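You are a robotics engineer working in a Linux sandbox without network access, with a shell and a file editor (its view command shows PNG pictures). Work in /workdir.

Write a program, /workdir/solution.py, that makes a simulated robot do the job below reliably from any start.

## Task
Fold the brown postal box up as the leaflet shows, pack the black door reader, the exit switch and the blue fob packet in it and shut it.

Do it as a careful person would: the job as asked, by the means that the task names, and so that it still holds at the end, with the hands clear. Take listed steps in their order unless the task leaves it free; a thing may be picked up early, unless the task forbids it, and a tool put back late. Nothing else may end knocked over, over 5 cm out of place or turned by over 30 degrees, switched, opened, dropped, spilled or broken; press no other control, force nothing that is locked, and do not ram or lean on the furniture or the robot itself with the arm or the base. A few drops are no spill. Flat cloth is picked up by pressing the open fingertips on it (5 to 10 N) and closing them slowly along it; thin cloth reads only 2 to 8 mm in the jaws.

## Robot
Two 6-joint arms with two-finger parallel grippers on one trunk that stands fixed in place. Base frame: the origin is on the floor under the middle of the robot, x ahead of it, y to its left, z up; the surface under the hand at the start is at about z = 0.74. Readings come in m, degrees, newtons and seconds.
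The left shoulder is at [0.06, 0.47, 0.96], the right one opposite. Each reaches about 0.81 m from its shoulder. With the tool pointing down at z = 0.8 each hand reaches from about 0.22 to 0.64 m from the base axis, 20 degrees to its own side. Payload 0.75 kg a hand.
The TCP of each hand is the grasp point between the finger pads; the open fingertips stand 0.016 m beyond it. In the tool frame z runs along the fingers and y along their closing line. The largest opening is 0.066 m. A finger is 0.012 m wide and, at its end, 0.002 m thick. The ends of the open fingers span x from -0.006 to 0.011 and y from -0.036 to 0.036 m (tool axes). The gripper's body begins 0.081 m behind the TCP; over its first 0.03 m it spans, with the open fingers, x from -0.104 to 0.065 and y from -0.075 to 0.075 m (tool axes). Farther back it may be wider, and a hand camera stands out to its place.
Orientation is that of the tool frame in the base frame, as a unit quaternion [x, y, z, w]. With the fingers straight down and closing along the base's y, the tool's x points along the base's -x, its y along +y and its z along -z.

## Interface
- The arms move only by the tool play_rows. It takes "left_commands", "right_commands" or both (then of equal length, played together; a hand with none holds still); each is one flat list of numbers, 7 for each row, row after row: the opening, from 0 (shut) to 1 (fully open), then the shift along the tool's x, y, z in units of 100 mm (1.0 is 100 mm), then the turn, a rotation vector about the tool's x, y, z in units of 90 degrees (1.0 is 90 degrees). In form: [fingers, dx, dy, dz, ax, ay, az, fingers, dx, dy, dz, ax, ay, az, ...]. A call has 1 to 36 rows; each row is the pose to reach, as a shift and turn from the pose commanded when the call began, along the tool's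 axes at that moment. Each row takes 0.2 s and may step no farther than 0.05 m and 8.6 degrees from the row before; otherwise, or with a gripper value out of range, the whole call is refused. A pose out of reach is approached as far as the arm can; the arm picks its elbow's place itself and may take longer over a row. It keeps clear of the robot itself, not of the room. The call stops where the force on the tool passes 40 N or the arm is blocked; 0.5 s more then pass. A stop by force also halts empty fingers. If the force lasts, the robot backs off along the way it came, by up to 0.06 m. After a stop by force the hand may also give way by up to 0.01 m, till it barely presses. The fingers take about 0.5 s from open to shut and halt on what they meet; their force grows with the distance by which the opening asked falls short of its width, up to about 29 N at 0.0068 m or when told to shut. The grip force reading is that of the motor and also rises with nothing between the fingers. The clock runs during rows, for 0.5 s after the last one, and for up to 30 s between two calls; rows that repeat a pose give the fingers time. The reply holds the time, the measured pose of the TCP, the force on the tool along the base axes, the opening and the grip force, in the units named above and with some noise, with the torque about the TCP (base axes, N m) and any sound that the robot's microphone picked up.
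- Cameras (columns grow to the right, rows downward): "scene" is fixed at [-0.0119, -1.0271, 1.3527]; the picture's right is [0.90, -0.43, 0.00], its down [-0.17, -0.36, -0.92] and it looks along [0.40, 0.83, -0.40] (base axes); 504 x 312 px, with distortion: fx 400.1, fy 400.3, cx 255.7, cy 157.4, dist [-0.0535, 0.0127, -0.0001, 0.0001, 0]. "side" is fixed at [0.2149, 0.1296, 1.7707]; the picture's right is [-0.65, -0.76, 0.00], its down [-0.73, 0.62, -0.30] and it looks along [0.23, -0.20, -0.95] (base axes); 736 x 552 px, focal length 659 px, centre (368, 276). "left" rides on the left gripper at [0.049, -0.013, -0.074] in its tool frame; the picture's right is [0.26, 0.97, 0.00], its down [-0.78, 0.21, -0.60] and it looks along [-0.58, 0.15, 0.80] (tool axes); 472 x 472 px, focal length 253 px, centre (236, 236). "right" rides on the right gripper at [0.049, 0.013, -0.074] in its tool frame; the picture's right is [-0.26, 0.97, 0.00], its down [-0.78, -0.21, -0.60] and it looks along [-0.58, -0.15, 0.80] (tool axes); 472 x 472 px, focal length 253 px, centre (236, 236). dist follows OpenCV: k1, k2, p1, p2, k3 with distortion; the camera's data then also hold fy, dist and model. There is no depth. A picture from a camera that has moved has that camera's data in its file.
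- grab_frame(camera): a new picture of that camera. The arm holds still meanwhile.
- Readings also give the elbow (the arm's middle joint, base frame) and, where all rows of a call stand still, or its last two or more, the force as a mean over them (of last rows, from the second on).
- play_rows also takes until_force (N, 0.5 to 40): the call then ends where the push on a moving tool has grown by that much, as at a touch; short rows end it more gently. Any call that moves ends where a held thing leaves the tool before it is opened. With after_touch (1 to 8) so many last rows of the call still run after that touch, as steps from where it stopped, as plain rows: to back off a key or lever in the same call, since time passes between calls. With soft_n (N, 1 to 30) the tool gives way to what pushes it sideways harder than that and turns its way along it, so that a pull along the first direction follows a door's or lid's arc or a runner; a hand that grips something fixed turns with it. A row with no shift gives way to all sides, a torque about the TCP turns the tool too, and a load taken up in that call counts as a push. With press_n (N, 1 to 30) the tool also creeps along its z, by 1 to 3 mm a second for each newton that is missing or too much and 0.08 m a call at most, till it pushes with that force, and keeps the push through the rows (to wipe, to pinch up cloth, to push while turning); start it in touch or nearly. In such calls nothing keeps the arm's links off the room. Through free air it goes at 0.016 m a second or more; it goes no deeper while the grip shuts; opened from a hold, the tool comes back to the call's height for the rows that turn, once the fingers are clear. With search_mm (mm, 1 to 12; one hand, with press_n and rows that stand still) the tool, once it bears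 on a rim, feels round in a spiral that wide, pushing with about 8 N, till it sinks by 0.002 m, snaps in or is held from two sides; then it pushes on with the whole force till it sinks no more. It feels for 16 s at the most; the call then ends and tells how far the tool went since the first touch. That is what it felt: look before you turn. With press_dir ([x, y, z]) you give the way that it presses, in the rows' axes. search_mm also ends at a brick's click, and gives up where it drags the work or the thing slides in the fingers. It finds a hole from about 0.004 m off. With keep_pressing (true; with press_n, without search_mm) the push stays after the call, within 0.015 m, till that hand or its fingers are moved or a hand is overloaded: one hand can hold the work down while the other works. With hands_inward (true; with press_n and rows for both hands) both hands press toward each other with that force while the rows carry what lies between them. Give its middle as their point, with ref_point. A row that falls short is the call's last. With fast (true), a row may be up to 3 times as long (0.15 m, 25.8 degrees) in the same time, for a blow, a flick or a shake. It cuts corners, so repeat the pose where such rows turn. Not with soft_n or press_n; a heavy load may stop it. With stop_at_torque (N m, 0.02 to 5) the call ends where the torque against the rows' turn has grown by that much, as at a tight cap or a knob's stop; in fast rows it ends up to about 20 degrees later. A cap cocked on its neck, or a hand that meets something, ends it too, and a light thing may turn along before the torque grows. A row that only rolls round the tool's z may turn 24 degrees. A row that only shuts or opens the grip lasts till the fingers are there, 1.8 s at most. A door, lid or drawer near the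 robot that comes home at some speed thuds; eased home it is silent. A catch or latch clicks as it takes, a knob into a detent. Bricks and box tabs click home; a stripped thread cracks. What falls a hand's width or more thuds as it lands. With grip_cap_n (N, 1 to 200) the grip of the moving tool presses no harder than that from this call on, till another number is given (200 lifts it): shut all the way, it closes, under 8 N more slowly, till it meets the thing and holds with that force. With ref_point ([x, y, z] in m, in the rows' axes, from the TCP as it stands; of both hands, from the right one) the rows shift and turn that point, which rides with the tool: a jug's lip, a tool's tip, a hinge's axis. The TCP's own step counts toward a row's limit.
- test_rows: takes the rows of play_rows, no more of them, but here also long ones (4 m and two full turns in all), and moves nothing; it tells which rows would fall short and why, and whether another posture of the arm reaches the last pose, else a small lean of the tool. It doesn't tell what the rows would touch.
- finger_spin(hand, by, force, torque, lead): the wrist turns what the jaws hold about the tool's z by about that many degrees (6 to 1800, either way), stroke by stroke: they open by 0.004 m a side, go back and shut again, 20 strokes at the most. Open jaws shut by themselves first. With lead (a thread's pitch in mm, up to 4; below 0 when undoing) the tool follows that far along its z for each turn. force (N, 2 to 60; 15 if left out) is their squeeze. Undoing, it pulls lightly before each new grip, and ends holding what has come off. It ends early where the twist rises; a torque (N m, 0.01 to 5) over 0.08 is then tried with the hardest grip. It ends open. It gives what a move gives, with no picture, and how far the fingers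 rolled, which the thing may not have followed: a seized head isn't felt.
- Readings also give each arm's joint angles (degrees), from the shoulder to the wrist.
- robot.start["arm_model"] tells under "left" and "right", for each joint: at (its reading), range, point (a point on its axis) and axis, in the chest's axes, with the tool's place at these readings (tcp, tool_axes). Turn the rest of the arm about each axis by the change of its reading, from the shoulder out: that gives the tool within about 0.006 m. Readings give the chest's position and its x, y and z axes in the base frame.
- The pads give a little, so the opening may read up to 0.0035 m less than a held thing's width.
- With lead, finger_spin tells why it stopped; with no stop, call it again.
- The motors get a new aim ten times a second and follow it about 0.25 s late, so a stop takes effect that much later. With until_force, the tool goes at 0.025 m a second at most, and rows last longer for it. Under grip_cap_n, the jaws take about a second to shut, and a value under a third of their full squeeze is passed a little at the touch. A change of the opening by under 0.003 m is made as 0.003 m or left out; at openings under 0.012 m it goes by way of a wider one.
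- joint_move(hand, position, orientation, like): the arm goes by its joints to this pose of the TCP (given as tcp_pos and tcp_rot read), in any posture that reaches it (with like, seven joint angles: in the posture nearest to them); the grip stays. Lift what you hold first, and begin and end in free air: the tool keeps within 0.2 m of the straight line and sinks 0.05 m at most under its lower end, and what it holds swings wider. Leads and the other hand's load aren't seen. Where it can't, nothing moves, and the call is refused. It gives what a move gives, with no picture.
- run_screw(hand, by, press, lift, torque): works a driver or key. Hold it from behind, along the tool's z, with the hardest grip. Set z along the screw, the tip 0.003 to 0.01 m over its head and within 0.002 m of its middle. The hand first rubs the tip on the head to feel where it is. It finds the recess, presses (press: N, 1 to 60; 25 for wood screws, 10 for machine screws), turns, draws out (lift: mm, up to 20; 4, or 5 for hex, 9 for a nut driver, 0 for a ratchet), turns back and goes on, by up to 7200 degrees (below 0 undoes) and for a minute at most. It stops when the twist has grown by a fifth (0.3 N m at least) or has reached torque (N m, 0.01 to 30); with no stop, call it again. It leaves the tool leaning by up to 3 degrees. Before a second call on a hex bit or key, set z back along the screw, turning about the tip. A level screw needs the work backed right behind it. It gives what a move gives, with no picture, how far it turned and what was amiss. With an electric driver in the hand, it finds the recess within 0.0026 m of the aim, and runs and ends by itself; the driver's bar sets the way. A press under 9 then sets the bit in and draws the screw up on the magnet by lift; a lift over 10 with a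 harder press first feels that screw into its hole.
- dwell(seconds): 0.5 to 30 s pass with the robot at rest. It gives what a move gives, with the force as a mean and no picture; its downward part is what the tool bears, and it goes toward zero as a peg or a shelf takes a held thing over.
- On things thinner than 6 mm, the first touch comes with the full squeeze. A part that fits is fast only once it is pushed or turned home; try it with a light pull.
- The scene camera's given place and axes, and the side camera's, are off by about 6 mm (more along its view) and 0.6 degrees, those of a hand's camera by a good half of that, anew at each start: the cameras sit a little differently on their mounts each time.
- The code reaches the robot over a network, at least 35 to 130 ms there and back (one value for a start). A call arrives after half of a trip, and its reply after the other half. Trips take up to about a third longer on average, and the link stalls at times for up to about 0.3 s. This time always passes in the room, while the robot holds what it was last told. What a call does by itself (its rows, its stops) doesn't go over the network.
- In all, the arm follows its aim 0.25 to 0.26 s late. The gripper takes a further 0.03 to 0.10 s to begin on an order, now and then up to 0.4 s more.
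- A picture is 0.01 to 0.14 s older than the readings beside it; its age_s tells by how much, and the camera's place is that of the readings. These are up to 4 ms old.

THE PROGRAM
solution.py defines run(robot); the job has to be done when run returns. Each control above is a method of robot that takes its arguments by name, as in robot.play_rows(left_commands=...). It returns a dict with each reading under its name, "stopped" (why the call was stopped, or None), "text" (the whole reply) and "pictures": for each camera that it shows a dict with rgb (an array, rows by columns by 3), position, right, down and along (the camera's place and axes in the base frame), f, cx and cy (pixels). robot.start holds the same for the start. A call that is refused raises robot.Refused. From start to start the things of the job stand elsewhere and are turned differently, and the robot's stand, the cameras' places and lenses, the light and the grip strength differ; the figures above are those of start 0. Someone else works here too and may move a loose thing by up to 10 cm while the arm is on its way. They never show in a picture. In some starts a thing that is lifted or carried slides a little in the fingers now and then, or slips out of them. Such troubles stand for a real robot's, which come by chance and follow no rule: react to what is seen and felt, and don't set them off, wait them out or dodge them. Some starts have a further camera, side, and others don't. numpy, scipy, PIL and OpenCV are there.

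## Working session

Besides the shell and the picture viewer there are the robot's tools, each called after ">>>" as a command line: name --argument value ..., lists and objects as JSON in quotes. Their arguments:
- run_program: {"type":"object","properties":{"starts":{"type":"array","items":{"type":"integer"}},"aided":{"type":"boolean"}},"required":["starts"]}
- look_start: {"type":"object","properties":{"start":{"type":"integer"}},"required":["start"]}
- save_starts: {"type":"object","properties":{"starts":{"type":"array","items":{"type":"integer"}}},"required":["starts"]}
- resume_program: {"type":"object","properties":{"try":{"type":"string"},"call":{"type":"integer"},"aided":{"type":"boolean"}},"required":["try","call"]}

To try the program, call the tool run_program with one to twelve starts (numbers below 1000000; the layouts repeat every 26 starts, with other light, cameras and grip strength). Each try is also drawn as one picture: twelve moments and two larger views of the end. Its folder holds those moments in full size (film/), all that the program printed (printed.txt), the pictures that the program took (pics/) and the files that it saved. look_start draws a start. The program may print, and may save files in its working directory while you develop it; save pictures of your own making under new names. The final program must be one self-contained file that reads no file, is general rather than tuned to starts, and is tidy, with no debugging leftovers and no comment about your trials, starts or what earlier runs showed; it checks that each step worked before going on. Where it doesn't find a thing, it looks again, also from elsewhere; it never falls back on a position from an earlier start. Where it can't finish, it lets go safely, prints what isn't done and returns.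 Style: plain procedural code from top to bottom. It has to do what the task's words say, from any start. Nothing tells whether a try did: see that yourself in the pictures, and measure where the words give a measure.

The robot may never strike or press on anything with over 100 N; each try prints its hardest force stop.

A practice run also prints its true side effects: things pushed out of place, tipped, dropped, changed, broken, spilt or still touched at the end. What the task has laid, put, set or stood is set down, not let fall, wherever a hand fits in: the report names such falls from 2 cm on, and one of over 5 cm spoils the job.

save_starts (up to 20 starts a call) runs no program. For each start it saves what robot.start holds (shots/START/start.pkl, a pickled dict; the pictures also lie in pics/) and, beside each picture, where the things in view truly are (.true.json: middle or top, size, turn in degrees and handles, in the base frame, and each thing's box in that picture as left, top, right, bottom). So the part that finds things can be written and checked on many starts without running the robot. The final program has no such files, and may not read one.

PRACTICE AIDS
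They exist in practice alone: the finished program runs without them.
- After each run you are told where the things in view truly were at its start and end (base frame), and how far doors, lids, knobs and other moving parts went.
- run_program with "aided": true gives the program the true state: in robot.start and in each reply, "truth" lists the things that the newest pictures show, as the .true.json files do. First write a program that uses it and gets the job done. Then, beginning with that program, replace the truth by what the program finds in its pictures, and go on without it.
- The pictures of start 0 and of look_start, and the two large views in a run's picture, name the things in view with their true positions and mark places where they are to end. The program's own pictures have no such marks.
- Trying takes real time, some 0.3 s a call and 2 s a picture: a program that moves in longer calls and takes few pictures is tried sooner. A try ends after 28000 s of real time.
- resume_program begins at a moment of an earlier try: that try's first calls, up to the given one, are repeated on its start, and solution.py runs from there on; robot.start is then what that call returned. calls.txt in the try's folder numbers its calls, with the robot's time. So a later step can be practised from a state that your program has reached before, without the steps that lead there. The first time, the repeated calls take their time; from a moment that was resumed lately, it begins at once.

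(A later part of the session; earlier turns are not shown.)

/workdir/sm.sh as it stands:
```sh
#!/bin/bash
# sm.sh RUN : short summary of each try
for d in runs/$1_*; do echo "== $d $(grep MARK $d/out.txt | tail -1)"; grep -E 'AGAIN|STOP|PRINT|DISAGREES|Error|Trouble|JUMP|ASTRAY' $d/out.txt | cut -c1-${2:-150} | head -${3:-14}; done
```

>>> run_program --starts '[132,134,140,144,146,149,151,154]' --aided true

```text
start 132: the program ran to its end; ended at 1113 s after 530 calls; force stops 0; side effects: none; picture: runs/064_start132/film.png
truly, at the start (base frame, m): brown postal box middle [0.4, 0.2, 0.741], turned -180.0 degrees; black door reader middle [0.482, -0.244, 0.757], turned -73.0 degrees; brown postal box inside top [0.4, 0.198, 0.743], turned -180.0 degrees; exit switch middle [0.401, -0.269, 0.757], turned -73.0 degrees; blue fob packet middle [0.322, -0.293, 0.756], turned -73.0 degrees; order board middle [0.396, -0.27, 0.744], turned -73.0 degrees; brown postal box lid flap middle [0.4, -0.103, 0.741], turned to 0.0 degrees (shut 90.0, open 0.0); brown postal box right back ear middle [0.285, 0.094, 0.741], turned to 0.0 degrees (shut 90.0, open 0.0); brown postal box back wall middle [0.4, 0.094, 0.741], turned to -0.0 degrees (shut 90.0, open 0.0); brown postal box right lid wing middle [0.295, -0.01, 0.741], turned to 0.0 degrees (shut 90.0, open 0.0); brown postal box right side middle [0.284, 0.2, 0.741], turned to 0.0 degrees (shut 90.0, open 0.0); brown postal box lid middle [0.4, -0.007, 0.741], turned to 0.0 degrees (shut 90.0, open 0.0); brown postal box left back ear middle [0.515, 0.094, 0.741], turned to 0.0 degrees (shut 90.0, open 0.0); brown postal box left lid wing middle [0.505, -0.01, 0.741], turned to 0.0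 degrees (shut 90.0, open 0.0); brown postal box left side middle [0.516, 0.2, 0.741], turned to 0.0 degrees (shut 90.0, open 0.0); brown postal box right front ear middle [0.284, 0.307, 0.741], turned to -0.0 degrees (shut 90.0, open 0.0)
truly, at the end (base frame, m): brown postal box middle [0.376, 0.072, 0.741], turned -180.0 degrees; black door reader middle [0.376, 0.026, 0.752], turned -179.0 degrees; brown postal box inside top [0.376, 0.07, 0.743], turned -180.0 degrees; exit switch middle [0.409, 0.095, 0.752], turned -92.0 degrees; blue fob packet middle [0.348, 0.09, 0.751], turned -91.0 degrees; order board middle [0.396, -0.27, 0.744], turned -73.0 degrees; brown postal box wall top middle [0.376, 0.15, 0.79], turned to 89.5 degrees (shut 90.0, open 0.0); brown postal box right front ear middle [0.313, 0.15, 0.766], turned to 89.6 degrees (shut 90.0, open 0.0); brown postal box front wall middle [0.376, 0.153, 0.766], turned to 89.4 degrees (shut 90.0, open 0.0); brown postal box inner wall middle [0.376, 0.146, 0.766], turned to 89.7 degrees (shut 90.0, open 0.0); brown postal box lid flap middle [0.376, 0.142, 0.763], turned to 84.8 degrees (shut 90.0, open 0.0); brown postal box left front ear middle [0.438, 0.15, 0.766], turned to 89.6 degrees (shut 90.0, open 0.0); brown postal box lid middle [0.376, 0.065, 0.786], turned to 94.9 degrees (shut 90.0, open 0.0); brown postal box right side middle [0.284, 0.071, 0.766], turned to 90.0 degrees (shut 90.0, open 0.0); brown postal box right lid wing middle [0.289, 0.067, 0.768], turned to 90.2 degrees (shut 90.0, open 0.0); brown postal box left side middle [0.467, 0.072, 0.766], turned to 90.0 degrees (shut 90.0, open 0.0)
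truly, parts that move: brown postal box lid flap turns from 90 (shut) to 0 (open) degrees: 0 at the start, 0 to 127.1 on the way, 84.8 at the end; brown postal box right back ear turns from 90 (shut) to 0 (open) degrees: 0 at the start, -71.8 to 155.1 on the way, 89.4 at the end; brown postal box back wall turns from 90 (shut) to 0 (open) degrees: -0 at the start, -0.6 to 90.5 on the way, 87.6 at the end; brown postal box right lid wing turns from 90 (shut) to 0 (open) degrees: 0 at the start, 0 to 162.1 on the way, 90.2 at the end; brown postal box right side turns from 90 (shut) to 0 (open) degrees: 0 at the start, 0 to 158.7 on the way, 90 at the end; brown postal box lid turns from 90 (shut) to 0 (open) degrees: 0 at the start, -1 to 95 on the way, 94.9 at the end; brown postal box left back ear turns from 90 (shut) to 0 (open) degrees: 0 at the start, -73.8 to 153.5 on the way, 89.4 at the end; brown postal box left lid wing turns from 90 (shut) to 0 (open) degrees: 0 at the start, 0 to 162.3 on the way, 95.8 at the end

start 134: the program ran to its end; ended at 1129 s after 543 calls; force stops 0; side effects: none; picture: runs/064_start134/film.png
truly, at the start (base frame, m): brown postal box middle [0.35, 0.1, 0.741], turned -180.0 degrees; black door reader middle [0.435, -0.419, 0.757], turned -109.0 degrees; brown postal box inside top [0.35, 0.098, 0.743], turned -180.0 degrees; exit switch middle [0.355, -0.392, 0.757], turned -109.0 degrees; blue fob packet middle [0.276, -0.365, 0.756], turned -109.0 degrees; order board middle [0.35, -0.39, 0.744], turned -109.0 degrees; brown postal box right back ear middle [0.235, -0.006, 0.741], turned to 0.0 degrees (shut 90.0, open 0.0); brown postal box back wall middle [0.35, -0.006, 0.741], turned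 to -0.0 degrees (shut 90.0, open 0.0); brown postal box right side middle [0.234, 0.1, 0.741], turned to 0.0 degrees (shut 90.0, open 0.0); brown postal box right lid wing middle [0.245, -0.11, 0.741], turned to 0.0 degrees (shut 90.0, open 0.0); brown postal box lid middle [0.35, -0.107, 0.741], turned to 0.0 degrees (shut 90.0, open 0.0); brown postal box lid flap middle [0.35, -0.203, 0.741], turned to 0.0 degrees (shut 90.0, open 0.0); brown postal box left back ear middle [0.465, -0.006, 0.741], turned to 0.0 degrees (shut 90.0, open 0.0); brown postal box left side middle [0.466, 0.1, 0.741], turned to 0.0 degrees (shut 90.0, open 0.0); brown postal box right front ear middle [0.234, 0.207, 0.741], turned to -0.0 degrees (shut 90.0, open 0.0); brown postal box front wall middle [0.35, 0.205, 0.741], turned to -0.0 degrees (shut 90.0, open 0.0)
truly, at the end (base frame, m): brown postal box middle [0.378, 0.06, 0.741], turned 179.0 degrees; black door reader middle [0.377, 0.015, 0.752], turned 179.0 degrees; brown postal box inside top [0.378, 0.059, 0.743], turned 179.0 degrees; exit switch middle [0.412, 0.081, 0.752], turned -93.0 degrees; blue fob packet middle [0.351, 0.084, 0.751], turned -92.0 degrees; order board middle [0.35, -0.39, 0.744], turned -109.0 degrees; brown postal box wall top middle [0.38, 0.139, 0.789], turned to 91.7 degrees (shut 90.0, open 0.0); brown postal box right front ear middle [0.318, 0.14, 0.765], turned to 89.6 degrees (shut 90.0, open 0.0); brown postal box front wall middle [0.38, 0.142, 0.766], turned to 89.4 degrees (shut 90.0, open 0.0); brown postal box inner wall middle [0.38, 0.135, 0.766], turned to 87.4 degrees (shut 90.0, open 0.0); brown postal box lid flap middle [0.38, 0.13, 0.766], turned to 85.9 degrees (shut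 90.0, open 0.0); brown postal box left front ear middle [0.442, 0.137, 0.765], turned to 89.6 degrees (shut 90.0, open 0.0); brown postal box lid middle [0.378, 0.053, 0.788], turned to 93.8 degrees (shut 90.0, open 0.0); brown postal box right side middle [0.287, 0.062, 0.766], turned to 90.1 degrees (shut 90.0, open 0.0); brown postal box right lid wing middle [0.291, 0.058, 0.769], turned to 90.6 degrees (shut 90.0, open 0.0); brown postal box back wall middle [0.377, -0.022, 0.766], turned to 87.5 degrees (shut 90.0, open 0.0)
truly, parts that move: brown postal box right back ear turns from 90 (shut) to 0 (open) degrees: 0 at the start, -68.3 to 155.3 on the way, 89.9 at the end; brown postal box back wall turns from 90 (shut) to 0 (open) degrees: -0 at the start, -0.1 to 90.5 on the way, 87.5 at the end; brown postal box right side turns from 90 (shut) to 0 (open) degrees: 0 at the start, 0 to 157.6 on the way, 90.1 at the end; brown postal box right lid wing turns from 90 (shut) to 0 (open) degrees: 0 at the start, 0 to 160.6 on the way, 90.6 at the end; brown postal box lid turns from 90 (shut) to 0 (open) degrees: 0 at the start, -0.9 to 93.8 on the way, 93.8 at the end; brown postal box lid flap turns from 90 (shut) to 0 (open) degrees: 0 at the start, 0 to 126.9 on the way, 85.9 at the end; brown postal box left back ear turns from 90 (shut) to 0 (open) degrees: 0 at the start, -73.5 to 153.7 on the way, 89.5 at the end; brown postal box left side turns from 90 (shut) to 0 (open) degrees: 0 at the start, 0 to 159.3 on the way, 90.1 at the end

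start 140: the program ran to its end; ended at 999 s after 486 calls; force stops 0; side effects: none; picture: runs/064_start140/film.png
truly, at the start (base frame, m): brown postal box middle [0.45, 0.15, 0.741], turned -180.0 degrees; black door reader middle [0.536, -0.307, 0.757], turned -96.0 degrees; brown postal box inside top [0.45, 0.148, 0.743], turned -180.0 degrees; exit switch middle [0.452, -0.298, 0.757], turned -96.0 degrees; blue fob packet middle [0.369, -0.289, 0.756], turned -96.0 degrees; order board middle [0.447, -0.297, 0.744], turned -96.0 degrees; brown postal box lid flap middle [0.45, -0.153, 0.741], turned to 0.0 degrees (shut 90.0, open 0.0); brown postal box right back ear middle [0.335, 0.044, 0.741], turned to 0.0 degrees (shut 90.0, open 0.0); brown postal box right lid wing middle [0.345, -0.06, 0.741], turned to 0.0 degrees (shut 90.0, open 0.0); brown postal box lid middle [0.45, -0.057, 0.741], turned to 0.0 degrees (shut 90.0, open 0.0); brown postal box right side middle [0.334, 0.15, 0.741], turned to 0.0 degrees (shut 90.0, open 0.0); brown postal box back wall middle [0.45, 0.044, 0.741], turned to -0.0 degrees (shut 90.0, open 0.0); brown postal box left lid wing middle [0.555, -0.06, 0.741], turned to 0.0 degrees (shut 90.0, open 0.0); brown postal box right front ear middle [0.334, 0.257, 0.741], turned to -0.0 degrees (shut 90.0, open 0.0); brown postal box front wall middle [0.45, 0.255, 0.741], turned to -0.0 degrees (shut 90.0, open 0.0); brown postal box left back ear middle [0.565, 0.044, 0.741], turned to 0.0 degrees (shut 90.0, open 0.0)
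truly, at the end (base frame, m): brown postal box middle [0.372, 0.059, 0.741], turned 180.0 degrees; black door reader middle [0.373, 0.012, 0.752], turned 179.0 degrees; exit switch middle [0.406, 0.083, 0.752], turned -91.0 degrees; blue fob packet middle [0.341, 0.08, 0.751], turned -90.0 degrees; order board middle [0.447, -0.297, 0.744], turned -96.0 degrees; brown postal box wall top middle [0.372, 0.137, 0.789], turned to 91.6 degrees (shut 90.0, open 0.0); brown postal box right front ear middle [0.31, 0.138, 0.765], turned to 89.6 degrees (shut 90.0, open 0.0); brown postal box front wall middle [0.372, 0.141, 0.766], turned to 89.4 degrees (shut 90.0, open 0.0); brown postal box inner wall middle [0.372, 0.134, 0.766], turned to 87.5 degrees (shut 90.0, open 0.0); brown postal box lid flap middle [0.372, 0.129, 0.766], turned to 85.9 degrees (shut 90.0, open 0.0); brown postal box left front ear middle [0.434, 0.137, 0.765], turned to 89.6 degrees (shut 90.0, open 0.0); brown postal box lid middle [0.372, 0.052, 0.788], turned to 93.8 degrees (shut 90.0, open 0.0); brown postal box right side middle [0.28, 0.059, 0.766], turned to 90.3 degrees (shut 90.0, open 0.0); brown postal box right lid wing middle [0.285, 0.055, 0.769], turned to 90.8 degrees (shut 90.0, open 0.0); brown postal box back wall middle [0.371, -0.024, 0.766], turned to 87.5 degrees (shut 90.0, open 0.0); brown postal box left back ear middle [0.436, -0.02, 0.765], turned to 89.4 degrees (shut 90.0, open 0.0)
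truly, parts that move: brown postal box lid flap turns from 90 (shut) to 0 (open) degrees: 0 at the start, 0 to 130.9 on the way, 85.9 at the end; brown postal box right back ear turns from 90 (shut) to 0 (open) degrees: 0 at the start, -73.1 to 152.9 on the way, 90 at the end; brown postal box right lid wing turns from 90 (shut) to 0 (open) degrees: 0 at the start, 0 to 161.3 on the way, 90.8 at the end; brown postal box lid turns from 90 (shut) to 0 (open) degrees: 0 at the start, -0.8 to 94.2 on the way, 93.8 at the end; brown postal box right side turns from 90 (shut) to 0 (open) degrees: 0 at the start, 0 to 159.1 on the way, 90.3 at the end; brown postal box back wall turns from 90 (shut) to 0 (open) degrees: -0 at the start, -0.1 to 90.5 on the way, 87.5 at the end; brown postal box left lid wing turns from 90 (shut) to 0 (open) degrees: 0 at the start, 0 to 163.8 on the way, 97.4 at the end; brown postal box right front ear turns from 90 (shut) to 0 (open) degrees: -0 at the start, -73.1 to 155.4 on the way, 89.6 at the end

start 144: the program ran to its end; ended at 1105 s after 553 calls; force stops 0; side effects: none; picture: runs/064_start144/film.png
truly, at the start (base frame, m): brown postal box middle [0.45, 0.1, 0.741], turned -180.0 degrees; black door reader middle [0.424, -0.474, 0.757], turned -173.0 degrees; brown postal box inside top [0.45, 0.098, 0.743], turned -180.0 degrees; exit switch middle [0.413, -0.389, 0.757], turned -173.0 degrees; blue fob packet middle [0.403, -0.307, 0.756], turned -173.0 degrees; order board middle [0.412, -0.384, 0.744], turned -173.0 degrees; brown postal box right back ear middle [0.335, -0.006, 0.741], turned to 0.0 degrees (shut 90.0, open 0.0); brown postal box lid flap middle [0.45, -0.203, 0.741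], turned to 0.0 degrees (shut 90.0, open 0.0); brown postal box right side middle [0.334, 0.1, 0.741], turned to 0.0 degrees (shut 90.0, open 0.0); brown postal box back wall middle [0.45, -0.006, 0.741], turned to -0.0 degrees (shut 90.0, open 0.0); brown postal box right lid wing middle [0.345, -0.11, 0.741], turned to 0.0 degrees (shut 90.0, open 0.0); brown postal box lid middle [0.45, -0.107, 0.741], turned to 0.0 degrees (shut 90.0, open 0.0); brown postal box right front ear middle [0.334, 0.207, 0.741], turned to -0.0 degrees (shut 90.0, open 0.0); brown postal box front wall middle [0.45, 0.205, 0.741], turned to -0.0 degrees (shut 90.0, open 0.0); brown postal box left back ear middle [0.565, -0.006, 0.741], turned to 0.0 degrees (shut 90.0, open 0.0); brown postal box left side middle [0.566, 0.1, 0.741], turned to 0.0 degrees (shut 90.0, open 0.0)
truly, at the end (base frame, m): brown postal box middle [0.383, 0.055, 0.741], turned 180.0 degrees; black door reader middle [0.387, 0.009, 0.752], turned 180.0 degrees; brown postal box inside top [0.383, 0.053, 0.743], turned 180.0 degrees; exit switch middle [0.414, 0.075, 0.752], turned -91.0 degrees; blue fob packet middle [0.353, 0.074, 0.751], turned -90.0 degrees; order board middle [0.413, -0.384, 0.744], turned -173.0 degrees; brown postal box wall top middle [0.383, 0.133, 0.789], turned to 91.7 degrees (shut 90.0, open 0.0); brown postal box right front ear middle [0.321, 0.133, 0.765], turned to 89.6 degrees (shut 90.0, open 0.0); brown postal box front wall middle [0.383, 0.137, 0.766], turned to 89.4 degrees (shut 90.0, open 0.0); brown postal box inner wall middle [0.383, 0.13, 0.766], turned to 87.4 degrees (shut 90.0, open 0.0); brown postal box lid flap middle [0.383, 0.125, 0.763], turned to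 84.8 degrees (shut 90.0, open 0.0); brown postal box left front ear middle [0.445, 0.133, 0.765], turned to 89.6 degrees (shut 90.0, open 0.0); brown postal box lid middle [0.383, 0.048, 0.786], turned to 94.9 degrees (shut 90.0, open 0.0); brown postal box right side middle [0.292, 0.055, 0.766], turned to 90.1 degrees (shut 90.0, open 0.0); brown postal box right lid wing middle [0.296, 0.05, 0.768], turned to 90.7 degrees (shut 90.0, open 0.0); brown postal box back wall middle [0.383, -0.028, 0.766], turned to 87.5 degrees (shut 90.0, open 0.0)
truly, parts that move: brown postal box right back ear turns from 90 (shut) to 0 (open) degrees: 0 at the start, -71.7 to 152.4 on the way, 89.4 at the end; brown postal box lid flap turns from 90 (shut) to 0 (open) degrees: 0 at the start, 0 to 125.9 on the way, 84.8 at the end; brown postal box right side turns from 90 (shut) to 0 (open) degrees: 0 at the start, 0 to 158.7 on the way, 90.1 at the end; brown postal box back wall turns from 90 (shut) to 0 (open) degrees: -0 at the start, -0.5 to 90.5 on the way, 87.5 at the end; brown postal box right lid wing turns from 90 (shut) to 0 (open) degrees: 0 at the start, 0 to 159.5 on the way, 90.7 at the end; brown postal box lid turns from 90 (shut) to 0 (open) degrees: 0 at the start, -0.8 to 95 on the way, 94.9 at the end; brown postal box right front ear turns from 90 (shut) to 0 (open) degrees: -0 at the start, -71.8 to 152 on the way, 89.6 at the end; brown postal box front wall turns from 90 (shut) to 0 (open) degrees: -0 at the start, -0.7 to 90.6 on the way, 89.4 at the end

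start 146: the program ran to its end; ended at 1125 s after 535 calls; force stops 0; side effects: none; picture: runs/064_start146/film.png
truly, at the start (base frame, m): brown postal box middle [0.45, 0.1, 0.741], turned -180.0 degrees; black door reader middle [0.335, -0.323, 0.757], turned 81.0 degrees; brown postal box inside top [0.45, 0.098, 0.743], turned -180.0 degrees; exit switch middle [0.419, -0.336, 0.757], turned 81.0 degrees; blue fob packet middle [0.501, -0.349, 0.756], turned 81.0 degrees; brown postal box right side middle [0.334, 0.1, 0.741], turned to 0.0 degrees (shut 90.0, open 0.0); brown postal box right back ear middle [0.335, -0.006, 0.741], turned to 0.0 degrees (shut 90.0, open 0.0); order board middle [0.424, -0.337, 0.744], turned 81.0 degrees; brown postal box right front ear middle [0.334, 0.207, 0.741], turned to -0.0 degrees (shut 90.0, open 0.0); brown postal box back wall middle [0.45, -0.006, 0.741], turned to -0.0 degrees (shut 90.0, open 0.0); brown postal box lid flap middle [0.45, -0.203, 0.741], turned to 0.0 degrees (shut 90.0, open 0.0); brown postal box front wall middle [0.45, 0.205, 0.741], turned to -0.0 degrees (shut 90.0, open 0.0); brown postal box right lid wing middle [0.345, -0.11, 0.741], turned to 0.0 degrees (shut 90.0, open 0.0); brown postal box wall top middle [0.45, 0.233, 0.741], turned to -0.0 degrees (shut 90.0, open 0.0); brown postal box lid middle [0.45, -0.107, 0.741], turned to 0.0 degrees (shut 90.0, open 0.0); brown postal box inner wall middle [0.45, 0.26, 0.741], turned to 0.0 degrees (shut 90.0, open 0.0)
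truly, at the end (base frame, m): brown postal box middle [0.376, 0.067, 0.741], turned 178.0 degrees; black door reader middle [0.38, 0.019, 0.752], turned -3.0 degrees; exit switch middle [0.41, 0.082, 0.752], turned 88.0 degrees; blue fob packet middle [0.348, 0.083, 0.751], turned 87.0 degrees; order board middle [0.424, -0.337, 0.744], turned 81.0 degrees; brown postal box wall top middle [0.379, 0.145, 0.789], turned to 91.1 degrees (shut 90.0, open 0.0); brown postal box right front ear middle [0.317, 0.148, 0.766], turned to 89.6 degrees (shut 90.0, open 0.0); brown postal box front wall middle [0.379, 0.149, 0.766], turned to 89.4 degrees (shut 90.0, open 0.0); brown postal box lid flap middle [0.379, 0.137, 0.772], turned to 87.8 degrees (shut 90.0, open 0.0); brown postal box inner wall middle [0.379, 0.142, 0.766], turned to 88.1 degrees (shut 90.0, open 0.0); brown postal box left front ear middle [0.44, 0.143, 0.765], turned to 89.6 degrees (shut 90.0, open 0.0); brown postal box lid middle [0.375, 0.06, 0.791], turned to 91.7 degrees (shut 90.0, open 0.0); brown postal box right lid wing middle [0.289, 0.067, 0.772], turned to 90.8 degrees (shut 90.0, open 0.0); brown postal box right side middle [0.284, 0.071, 0.766], turned to 89.9 degrees (shut 90.0, open 0.0); brown postal box back wall middle [0.372, -0.016, 0.766], turned to 87.3 degrees (shut 90.0, open 0.0); brown postal box right back ear middle [0.308, -0.009, 0.766], turned to 89.7 degrees (shut 90.0, open 0.0)
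truly, parts that move: brown postal box right side turns from 90 (shut) to 0 (open) degrees: 0 at the start, 0 to 158 on the way, 89.9 at the end; brown postal box right back ear turns from 90 (shut) to 0 (open) degrees: 0 at the start, -69.5 to 152.2 on the way, 89.7 at the end; brown postal box right front ear turns from 90 (shut) to 0 (open) degrees: -0 at the start, -69.5 to 152.9 on the way, 89.6 at the end; brown postal box back wall turns from 90 (shut) to 0 (open) degrees: -0 at the start, -0.6 to 90.5 on the way, 87.3 at the end; brown postal box lid flap turns from 90 (shut) to 0 (open) degrees: 0 at the start, 0 to 125.7 on the way, 87.8 at the end; brown postal box front wall turns from 90 (shut) to 0 (open) degrees: -0 at the start, -0.4 to 90.5 on the way, 89.4 at the end; brown postal box right lid wing turns from 90 (shut) to 0 (open) degrees: 0 at the start, 0 to 162.6 on the way, 90.8 at the end; brown postal box wall top turns from 90 (shut) to 0 (open) degrees: -0 at the start, -0 to 94.2 on the way, 91.1 at the end

start 149: the program ran to its end; ended at 1136 s after 564 calls; force stops 0; side effects: none; picture: runs/064_start149/film.png
truly, at the start (base frame, m): brown postal box middle [0.45, 0.05, 0.741], turned -180.0 degrees; black door reader middle [0.513, -0.363, 0.757], turned -75.0 degrees; brown postal box inside top [0.45, 0.048, 0.743], turned -180.0 degrees; exit switch middle [0.43, -0.384, 0.757], turned -75.0 degrees; blue fob packet middle [0.35, -0.405, 0.756], turned -75.0 degrees; brown postal box right side middle [0.334, 0.05, 0.741], turned to 0.0 degrees (shut 90.0, open 0.0); brown postal box right back ear middle [0.335, -0.056, 0.741], turned to 0.0 degrees (shut 90.0, open 0.0); brown postal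 box right front ear middle [0.334, 0.157, 0.741], turned to -0.0 degrees (shut 90.0, open 0.0); brown postal box back wall middle [0.45, -0.056, 0.741], turned to -0.0 degrees (shut 90.0, open 0.0); brown postal box right lid wing middle [0.345, -0.16, 0.741], turned to 0.0 degrees (shut 90.0, open 0.0); order board middle [0.426, -0.386, 0.744], turned -75.0 degrees; brown postal box front wall middle [0.45, 0.155, 0.741], turned to -0.0 degrees (shut 90.0, open 0.0); brown postal box lid middle [0.45, -0.157, 0.741], turned to 0.0 degrees (shut 90.0, open 0.0); brown postal box wall top middle [0.45, 0.183, 0.741], turned to -0.0 degrees (shut 90.0, open 0.0); brown postal box lid flap middle [0.45, -0.253, 0.741], turned to 0.0 degrees (shut 90.0, open 0.0); brown postal box inner wall middle [0.45, 0.21, 0.741], turned to 0.0 degrees (shut 90.0, open 0.0)
truly, at the end (base frame, m): brown postal box middle [0.379, 0.053, 0.741], turned 180.0 degrees; black door reader middle [0.377, 0.008, 0.752], turned -179.0 degrees; brown postal box inside top [0.379, 0.051, 0.743], turned 180.0 degrees; exit switch middle [0.41, 0.076, 0.752], turned -91.0 degrees; blue fob packet middle [0.35, 0.071, 0.751], turned -91.0 degrees; order board middle [0.426, -0.386, 0.744], turned -75.0 degrees; brown postal box wall top middle [0.379, 0.131, 0.79], turned to 89.6 degrees (shut 90.0, open 0.0); brown postal box right front ear middle [0.316, 0.131, 0.766], turned to 89.6 degrees (shut 90.0, open 0.0); brown postal box front wall middle [0.379, 0.135, 0.766], turned to 89.4 degrees (shut 90.0, open 0.0); brown postal box inner wall middle [0.379, 0.128, 0.766], turned to 89.5 degrees (shut 90.0, open 0.0); brown postal box lid flap middle [0.379, 0.123, 0.77], turned to 87.1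 degrees (shut 90.0, open 0.0); brown postal box left front ear middle [0.44, 0.131, 0.765], turned to 89.6 degrees (shut 90.0, open 0.0); brown postal box lid middle [0.379, 0.046, 0.79], turned to 92.4 degrees (shut 90.0, open 0.0); brown postal box back wall middle [0.379, -0.03, 0.766], turned to 87.4 degrees (shut 90.0, open 0.0); brown postal box right lid wing middle [0.292, 0.049, 0.771], turned to 90.4 degrees (shut 90.0, open 0.0); brown postal box right side middle [0.287, 0.053, 0.766], turned to 90.0 degrees (shut 90.0, open 0.0)
truly, parts that move: brown postal box right side turns from 90 (shut) to 0 (open) degrees: 0 at the start, 0 to 157.5 on the way, 90 at the end; brown postal box right back ear turns from 90 (shut) to 0 (open) degrees: 0 at the start, -68 to 153.1 on the way, 89.6 at the end; brown postal box right front ear turns from 90 (shut) to 0 (open) degrees: -0 at the start, -68 to 154 on the way, 89.6 at the end; brown postal box back wall turns from 90 (shut) to 0 (open) degrees: -0 at the start, -1 to 90.5 on the way, 87.4 at the end; brown postal box right lid wing turns from 90 (shut) to 0 (open) degrees: 0 at the start, 0 to 161 on the way, 90.4 at the end; brown postal box front wall turns from 90 (shut) to 0 (open) degrees: -0 at the start, -1.8 to 90.7 on the way, 89.4 at the end; brown postal box lid turns from 90 (shut) to 0 (open) degrees: 0 at the start, -1 to 92.9 on the way, 92.4 at the end; brown postal box wall top turns from 90 (shut) to 0 (open) degrees: -0 at the start, -3.2 to 94.7 on the way, 89.6 at the end

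start 151: the program ran to its end; ended at 1131 s after 539 calls; force stops 0; side effects: none; picture: runs/064_start151/film.png
truly, at the start (base frame, m): brown postal box middle [0.5, 0.2, 0.741], turned -180.0 degrees; black door reader middle [0.587, -0.252, 0.757], turned -88.0 degrees; brown postal box inside top [0.5, 0.198, 0.743], turned -180.0 degrees; exit switch middle [0.502, -0.256, 0.757], turned -88.0 degrees; blue fob packet middle [0.42, -0.259, 0.756], turned -88.0 degrees; brown postal box right side middle [0.384, 0.2, 0.741], turned to 0.0 degrees (shut 90.0, open 0.0); brown postal box right back ear middle [0.385, 0.094, 0.741], turned to 0.0 degrees (shut 90.0, open 0.0); brown postal box back wall middle [0.5, 0.094, 0.741], turned to -0.0 degrees (shut 90.0, open 0.0); brown postal box right front ear middle [0.384, 0.307, 0.741], turned to -0.0 degrees (shut 90.0, open 0.0); brown postal box right lid wing middle [0.395, -0.01, 0.741], turned to 0.0 degrees (shut 90.0, open 0.0); brown postal box front wall middle [0.5, 0.305, 0.741], turned to -0.0 degrees (shut 90.0, open 0.0); brown postal box lid middle [0.5, -0.007, 0.741], turned to 0.0 degrees (shut 90.0, open 0.0); brown postal box wall top middle [0.5, 0.333, 0.741], turned to -0.0 degrees (shut 90.0, open 0.0); brown postal box inner wall middle [0.5, 0.36, 0.741], turned to 0.0 degrees (shut 90.0, open 0.0); brown postal box left side middle [0.616, 0.2, 0.741], turned to 0.0 degrees (shut 90.0, open 0.0); brown postal box left back ear middle [0.615, 0.094, 0.741], turned to 0.0 degrees (shut 90.0, open 0.0)
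truly, at the end (base frame, m): brown postal box middle [0.378, 0.061, 0.741], turned 179.0 degrees; black door reader middle [0.381, 0.016, 0.752], turned 179.0 degrees; brown postal box inside top [0.378, 0.059, 0.743], turned 179.0 degrees; exit switch middle [0.41, 0.082, 0.752], turned -91.0 degrees; blue fob packet middle [0.349, 0.08, 0.751], turned -92.0 degrees; brown postal box wall top middle [0.379, 0.139, 0.79], turned to 87.9 degrees (shut 90.0, open 0.0); order board middle [0.498, -0.256, 0.744], turned -88.0 degrees; brown postal box right front ear middle [0.317, 0.14, 0.766], turned to 89.6 degrees (shut 90.0, open 0.0); brown postal box front wall middle [0.379, 0.142, 0.766], turned to 89.4 degrees (shut 90.0, open 0.0); brown postal box inner wall middle [0.379, 0.135, 0.766], turned to 91.3 degrees (shut 90.0, open 0.0); brown postal box lid flap middle [0.379, 0.131, 0.763], turned to 84.8 degrees (shut 90.0, open 0.0); brown postal box left front ear middle [0.442, 0.138, 0.766], turned to 89.6 degrees (shut 90.0, open 0.0); brown postal box lid middle [0.378, 0.054, 0.786], turned to 94.9 degrees (shut 90.0, open 0.0); brown postal box right side middle [0.286, 0.062, 0.766], turned to 89.9 degrees (shut 90.0, open 0.0); brown postal box right lid wing middle [0.291, 0.057, 0.768], turned to 90.5 degrees (shut 90.0, open 0.0); brown postal box back wall middle [0.376, -0.022, 0.766], turned to 87.6 degrees (shut 90.0, open 0.0)
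truly, parts that move: brown postal box right side turns from 90 (shut) to 0 (open) degrees: 0 at the start, -0.4 to 157.7 on the way, 89.9 at the end; brown postal box right back ear turns from 90 (shut) to 0 (open) degrees: 0 at the start, -68.5 to 154 on the way, 90.5 at the end; brown postal box back wall turns from 90 (shut) to 0 (open) degrees: -0 at the start, -0.6 to 90.5 on the way, 87.6 at the end; brown postal box right front ear turns from 90 (shut) to 0 (open) degrees: -0 at the start, -68.6 to 152.3 on the way, 89.6 at the end; brown postal box right lid wing turns from 90 (shut) to 0 (open) degrees: 0 at the start, -0.1 to 160.8 on the way, 90.5 at the end; brown postal box front wall turns from 90 (shut) to 0 (open) degrees: -0 at the start, -0.2 to 90.5 on the way, 89.4 at the end; brown postal box lid turns from 90 (shut) to 0 (open) degrees: 0 at the start, -1.3 to 94.9 on the way, 94.9 at the end; brown postal box wall top turns from 90 (shut) to 0 (open) degrees: -0 at the start, -0 to 93.2 on the way, 87.9 at the end

start 154: the program ran to its end; ended at 1022 s after 505 calls; force stops 0; side effects: none; picture: runs/064_start154/film.png
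truly, at the start (base frame, m): brown postal box middle [0.35, 0.05, 0.741], turned -180.0 degrees; black door reader middle [0.426, -0.418, 0.757], turned -88.0 degrees; brown postal box inside top [0.35, 0.048, 0.743], turned -180.0 degrees; exit switch middle [0.341, -0.422, 0.757], turned -88.0 degrees; blue fob packet middle [0.258, -0.425, 0.756], turned -88.0 degrees; brown postal box right back ear middle [0.235, -0.056, 0.741], turned to 0.0 degrees (shut 90.0, open 0.0); brown postal box back wall middle [0.35, -0.056, 0.741], turned to -0.0 degrees (shut 90.0, open 0.0); brown postal box right side middle [0.234, 0.05, 0.741], turned to 0.0 degrees (shut 90.0, open 0.0); brown postal box right lid wing middle [0.245, -0.16, 0.741], turned to 0.0 degrees (shut 90.0, open 0.0); brown postal box lid middle [0.35, -0.157, 0.741], turned to 0.0 degrees (shut 90.0, open 0.0); order board middle [0.336, -0.422, 0.744], turned -88.0 degrees; brown postal box left back ear middle [0.465, -0.056, 0.741], turned to 0.0 degrees (shut 90.0, open 0.0); brown postal box left side middle [0.466, 0.05, 0.741], turned to 0.0 degrees (shut 90.0, open 0.0); brown postal box right front ear middle [0.234, 0.157, 0.741], turned to -0.0 degrees (shut 90.0, open 0.0); brown postal box front wall middle [0.35, 0.155, 0.741], turned to -0.0 degrees (shut 90.0, open 0.0); brown postal box left lid wing middle [0.455, -0.16, 0.741], turned to 0.0 degrees (shut 90.0, open 0.0)
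truly, at the end (base frame, m): brown postal box middle [0.383, 0.062, 0.741], turned -180.0 degrees; black door reader middle [0.387, 0.017, 0.752], turned -179.0 degrees; brown postal box inside top [0.383, 0.06, 0.743], turned -180.0 degrees; exit switch middle [0.413, 0.084, 0.752], turned -90.0 degrees; blue fob packet middle [0.35, 0.08, 0.751], turned -90.0 degrees; order board middle [0.336, -0.422, 0.744], turned -88.0 degrees; brown postal box wall top middle [0.382, 0.14, 0.789], turned to 92.4 degrees (shut 90.0, open 0.0); brown postal box right front ear middle [0.32, 0.14, 0.765], turned to 89.6 degrees (shut 90.0, open 0.0); brown postal box front wall middle [0.382, 0.144, 0.766], turned to 89.4 degrees (shut 90.0, open 0.0); brown postal box inner wall middle [0.382, 0.137, 0.766], turned to 86.8 degrees (shut 90.0, open 0.0); brown postal box lid flap middle [0.382, 0.132, 0.764], turned to 84.9 degrees (shut 90.0, open 0.0); brown postal box left front ear middle [0.445, 0.141, 0.766], turned to 89.6 degrees (shut 90.0, open 0.0); brown postal box lid middle [0.383, 0.055, 0.786], turned to 94.7 degrees (shut 90.0, open 0.0); brown postal box right side middle [0.292, 0.061, 0.766], turned to 90.9 degrees (shut 90.0, open 0.0); brown postal box right lid wing middle [0.296, 0.057, 0.768], turned to 91.2 degrees (shut 90.0, open 0.0); brown postal box back wall middle [0.384, -0.021, 0.766], turned to 87.6 degrees (shut 90.0, open 0.0)
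truly, parts that move: brown postal box right back ear turns from 90 (shut) to 0 (open) degrees: 0 at the start, -67.9 to 151.9 on the way, 89.5 at the end; brown postal box back wall turns from 90 (shut) to 0 (open) degrees: -0 at the start, -0.4 to 90.5 on the way, 87.6 at the end; brown postal box right side turns from 90 (shut) to 0 (open) degrees: 0 at the start, 0 to 157.5 on the way, 90.9 at the end; brown postal box right lid wing turns from 90 (shut) to 0 (open) degrees: 0 at the start, 0 to 161.5 on the way, 91.2 at the end; brown postal box lid turns from 90 (shut) to 0 (open) degrees: 0 at the start, -0.8 to 94.9 on the way, 94.7 at the end; brown postal box left back ear turns from 90 (shut) to 0 (open) degrees: 0 at the start, -73.9 to 152 on the way, 89.4 at the end; brown postal box left side turns from 90 (shut) to 0 (open) degrees: 0 at the start, 0 to 159.4 on the way, 90 at the end; brown postal box right front ear turns from 90 (shut) to 0 (open) degrees: -0 at the start, -68 to 151.4 on the way, 89.6 at the end
```

```bash
cd /workdir && ./sm.sh 064
```

```text
== runs/064_start132 [530] MARK s10 t=1112
== runs/064_start134 [543] MARK s10 t=1128
== runs/064_start140 [486] MARK s10 t=999
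== runs/064_start144 [553] MARK s10 t=1104
[477]    touched 28.8 -470.8 11.1 | 20.8 -414.9 11.2 | F -7 1 10 g 0.0  0 -1 1  ASTRAY
[479]    gripped 31.2 -465.4 16.7 | 25.3 -422.1 16.6 | F 2 0 0 g 10.2  0 -1 1  ASTRAY
== runs/064_start146 [535] MARK s10 t=1124
[238] AGAIN roll the front wall over
[421] AGAIN pack the door reader
== runs/064_start149 [564] MARK s10 t=1135
== runs/064_start151 [539] MARK s10 t=1130
[481] JUMP fob packet [ 429. -262.  756.] [ 470. -276.  756.] -91.0 0
== runs/064_start154 [505] MARK s10 t=1022
[459]    touched -102.0 -486.3 7.6 | -159.6 -488.8 6.8 | F -5 -4 16 g 1.6  -1 -1 1  ASTRAY
[461]    gripped -109.9 -486.3 22.1 | -153.6 -488.2 21.1 | F 0 0 0 g 11.8  -1 -1 1  ASTRAY
```

View /workdir/runs/064_start132/film.png

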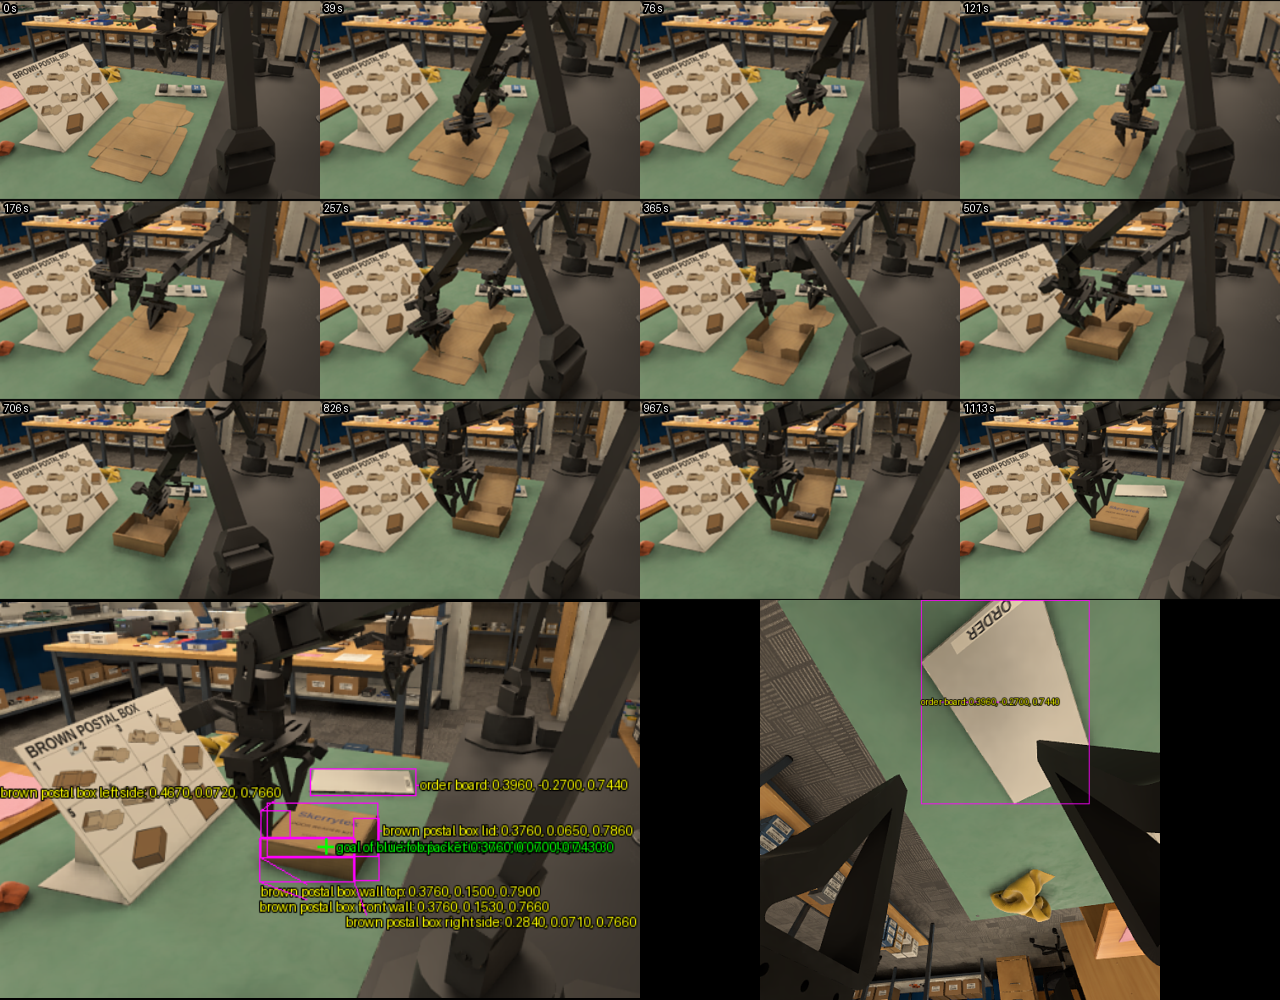

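```bash
cd /workdir; awk -F'[][]' '($2>=212 && $2<=262) || ($2>=398 && $2<=445)' runs/064_start146/out.txt | cut -c1-170; grep -h pressed runs/064_*/out.txt | cut -c1-150
```

```text
[212]    #swept -1.4 3.9 80.5 | -1.3 69.9 80.9 | F -3 4 1 g 0.6 [85.2] 1 1 1 ('gap', 6) 
[216]    held -1.1 2.2 81.0 | -0.8 67.8 81.2 | F -3 3 1 g 0.4 [87.7] 2 1 1 ('gap', 4) 
[220] see l [405 196   0] err [-0.4  0.3  0. ] fw=51(49) q 189 1.00  
[220] MARK s3 t=497
[222]    roll -8.1 57.0 44.0 | -8.0 81.7 29.9 | F -1 2 9 g 1.4 [90.4, 68.5, 48.6, 91.8, 88.4, 90.5] 1 -1 1  
[223]    roll -6.1 46.5 23.9 | -5.9 82.2 18.8 | F -3 4 6 g 2.4 [90.5, 89.4, 44.9, 91.6, 89.2, 90.5] 1 -1 1  
[224]    roll -4.8 61.9 13.6 | -4.7 83.0 15.0 | F 0 -2 5 g 18.6 [88.7, 89.2, 73.0, 91.6, 90.0, 89.6] 1 -1 1  
[225]    roll -4.6 71.6 14.8 | -4.5 82.2 14.8 | F -9 5 15 g 18.6 [89.7, 70.1, 106.5, 91.6, 90.0, 89.6] 1 -1 1  
[226]    roll -4.6 71.7 14.7 | -4.5 82.3 14.7 | F -8 4 15 g 12.8 [89.7, 70.0, 107.1, 91.6, 90.0, 89.6] 1 -1 1  
[227]    roll -3.6 71.7 8.5 | -3.6 82.3 8.6 | F -2 1 21 g 13.3 [89.7, 69.9, 107.5, 91.6, 90.0, 89.6] 1 -1 1  
[228]    roll -3.8 71.8 6.5 | -3.8 82.4 6.5 | F 1 0 21 g 13.2 [89.8, 69.9, 107.7, 91.6, 90.0, 89.6] 1 -1 1  
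[229]    roll -4.1 72.0 3.6 | -4.1 82.6 3.6 | F 3 -1 20 g 13.1 [89.8, 69.8, 108.2, 91.6, 90.0, 89.6] 1 -1 1  
[230]    roll -4.3 72.0 2.6 | -4.3 82.2 2.6 | F 2 -1 27 g 12.5 [89.8, 69.7, 108.4, 91.6, 90.0, 89.6] 1 -1 1  
[231]    roll -4.3 72.1 2.6 | -4.3 82.3 2.6 | F 2 0 33 g 12.2 [89.8, 69.7, 108.5, 91.6, 90.0, 89.6] 1 -1 1  
[232]    roll -5.3 51.1 68.7 | -4.8 111.9 46.5 | F 3 -1 -1 g 0.0 [51.9, 49.8, 64.2, 91.6, 90.0, 89.5] 1 -1 1  
[238] see l [406 196   0] err [-0.1  0.8  0. ] fw=51(52) wt=45(50) iw=60(64) q 303 1.00  
[238] AGAIN roll the front wall over
[242]    roll -9.2 62.0 37.1 | -9.4 84.1 24.6 | F 1 2 4 g 1.7 [86.3, 65.2, 75.0, 91.5, 89.9, 90.5] 1 0 1  
[243]    roll -7.8 48.2 20.9 | -7.5 84.1 16.1 | F -4 3 3 g 1.8 [85.2, 62.5, 79.1, 91.5, 89.9, 90.1] 1 0 1  
[244]    roll -4.0 74.2 11.3 | -4.0 82.8 11.9 | F 0 -1 3 g 22.4 [90.4, 69.8, 110.2, 91.5, 89.9, 89.9] 1 0 1  
[245]    roll -4.1 74.0 11.3 | -4.1 82.3 11.2 | F -3 3 5 g 21.9 [90.0, 70.5, 109.6, 91.5, 89.9, 89.6] 1 0 1  
[246]    roll -4.1 73.8 11.2 | -4.1 82.4 11.3 | F -4 2 6 g 13.6 [90.0, 70.8, 109.3, 91.5, 89.9, 89.6] 1 0 1  
[247] heard click, click
[247]    roll -3.8 74.1 8.7 | -3.8 83.0 8.8 | F -1 2 22 g 14.3 [90.0, 80.3, 100.2, 91.5, 89.9, 89.6] 1 0 1  
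[248]    roll -3.9 66.3 8.3 | -3.8 86.8 8.4 | F 0 0 0 g 0.1 [89.5, 79.6, 99.4, 91.5, 89.9, 89.6] 1 0 1  
[254] see l [407 198   0] err [-0.2  1.1 -0.1] fw=90(90) q 263 1.00  
[257]    seat 1.4 78.3 51.5 | 1.4 78.3 51.5 | F 1 0 22 g 15.4 [89.5, 93.3, 85.9] 0 -1 2  
[258] MARK s4 t=594
[402] see l [378  56   0] err [ 0.9  1.  -0.1] nw=101(91) q 312 0.92  
[407] good dr [ 337. -322.  748.] err [ 0.  0. -0.] -1 q 0.78
[410] good dr [ 336. -323.  748.] err [-0. -1. -0.] -1 q 0.88
[414] good dr [ 336. -323.  748.] err [-0. -0. -0.] 0 q 0.81
[415]    lowered -15.8 -387.6 15.4 | -72.5 -378.7 15.5 | F -2 -1 2 g 0.1  -1 0 1  
[416]    touched -15.5 -387.8 9.0 | -71.6 -378.8 9.1 | F -4 -5 8 g 0.0  -1 0 1  
[418]    gripped -19.8 -384.3 14.4 | -62.9 -377.5 14.1 | F 0 0 1 g 10.4  -1 0 1  
[421] AGAIN pack the door reader
[425] good dr [ 335. -332.  748.] err [-0.  0. -0.] 0 q 0.70
[428] good dr [ 335. -333.  748.] err [-0. -1. -0.] 0 q 0.85
[431] good dr [ 335. -332.  748.] err [-0.  0. -0.] 1 q 0.75
[432]    lowered -17.7 -398.0 13.9 | -74.2 -390.2 14.1 | F -3 0 2 g 0.0  -1 0 1  
[433]    touched -17.6 -395.9 8.7 | -73.2 -388.4 8.9 | F -5 -4 11 g 0.0  -1 0 1  
[435]    gripped -22.5 -395.0 12.4 | -65.7 -389.6 12.4 | F 0 -1 0 g 11.1  -1 0 1  
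[440] good dr [374.  14. 807.] err [-3.  3. -1.] 1 q 0.50
[440]    carried -6.3 -66.0 71.6 | -6.5 -22.4 71.7 | F 1 2 -1 g 10.6  -1 0 1  
[442]    set down 1.0 -70.0 6.8 | 1.2 -26.4 6.5 | F -1 -2 4 g 10.4  -1 0 1  
[523]    pressed -36.5 27.0 46.1 | -35.9 92.6 46.8 | F -2 4 17 g 0.1 [87.5, 95.0, 90.2, None, 84.7] 0 5 1  
[536]    pressed -32.8 26.8 45.8 | -32.7 92.8 46.4 | F 0 1 12 g 0.1 [89.0, 93.5, 90.6, None, 86.6] 1 5 1  
[479]    pressed -32.2 29.9 44.6 | -32.2 95.8 45.7 | F -1 0 11 g 0.1 [88.4, 94.1, 90.8, None, 85.9] -1 5 1  
[546]    pressed -36.1 28.0 45.7 | -35.7 93.5 46.4 | F -1 1 14 g 0.2 [87.5, 95.0, 90.7, None, 84.7] 0 2 1  
[528]    pressed -32.1 30.2 48.9 | -32.2 96.2 50.1 | F -2 4 18 g 0.1 [90.4, 91.3, 90.8, None, 89.0] 2 11 1  
[557]    pressed -31.1 28.3 44.9 | -31.1 94.3 45.3 | F 0 1 10 g 0.2 [89.7, 92.8, 90.4, None, 87.4] 1 1 1  
[532]    pressed -32.5 27.8 47.4 | -32.7 93.5 47.8 | F -1 2 15 g 0.0 [87.6, 94.9, 90.5, None, 84.8] 0 6 1  
[498]    pressed -34.3 24.5 45.5 | -34.2 90.1 45.6 | F -2 1 13 g 0.1 [87.6, 94.9, 91.2, None, 84.9] 0 3 1  
```

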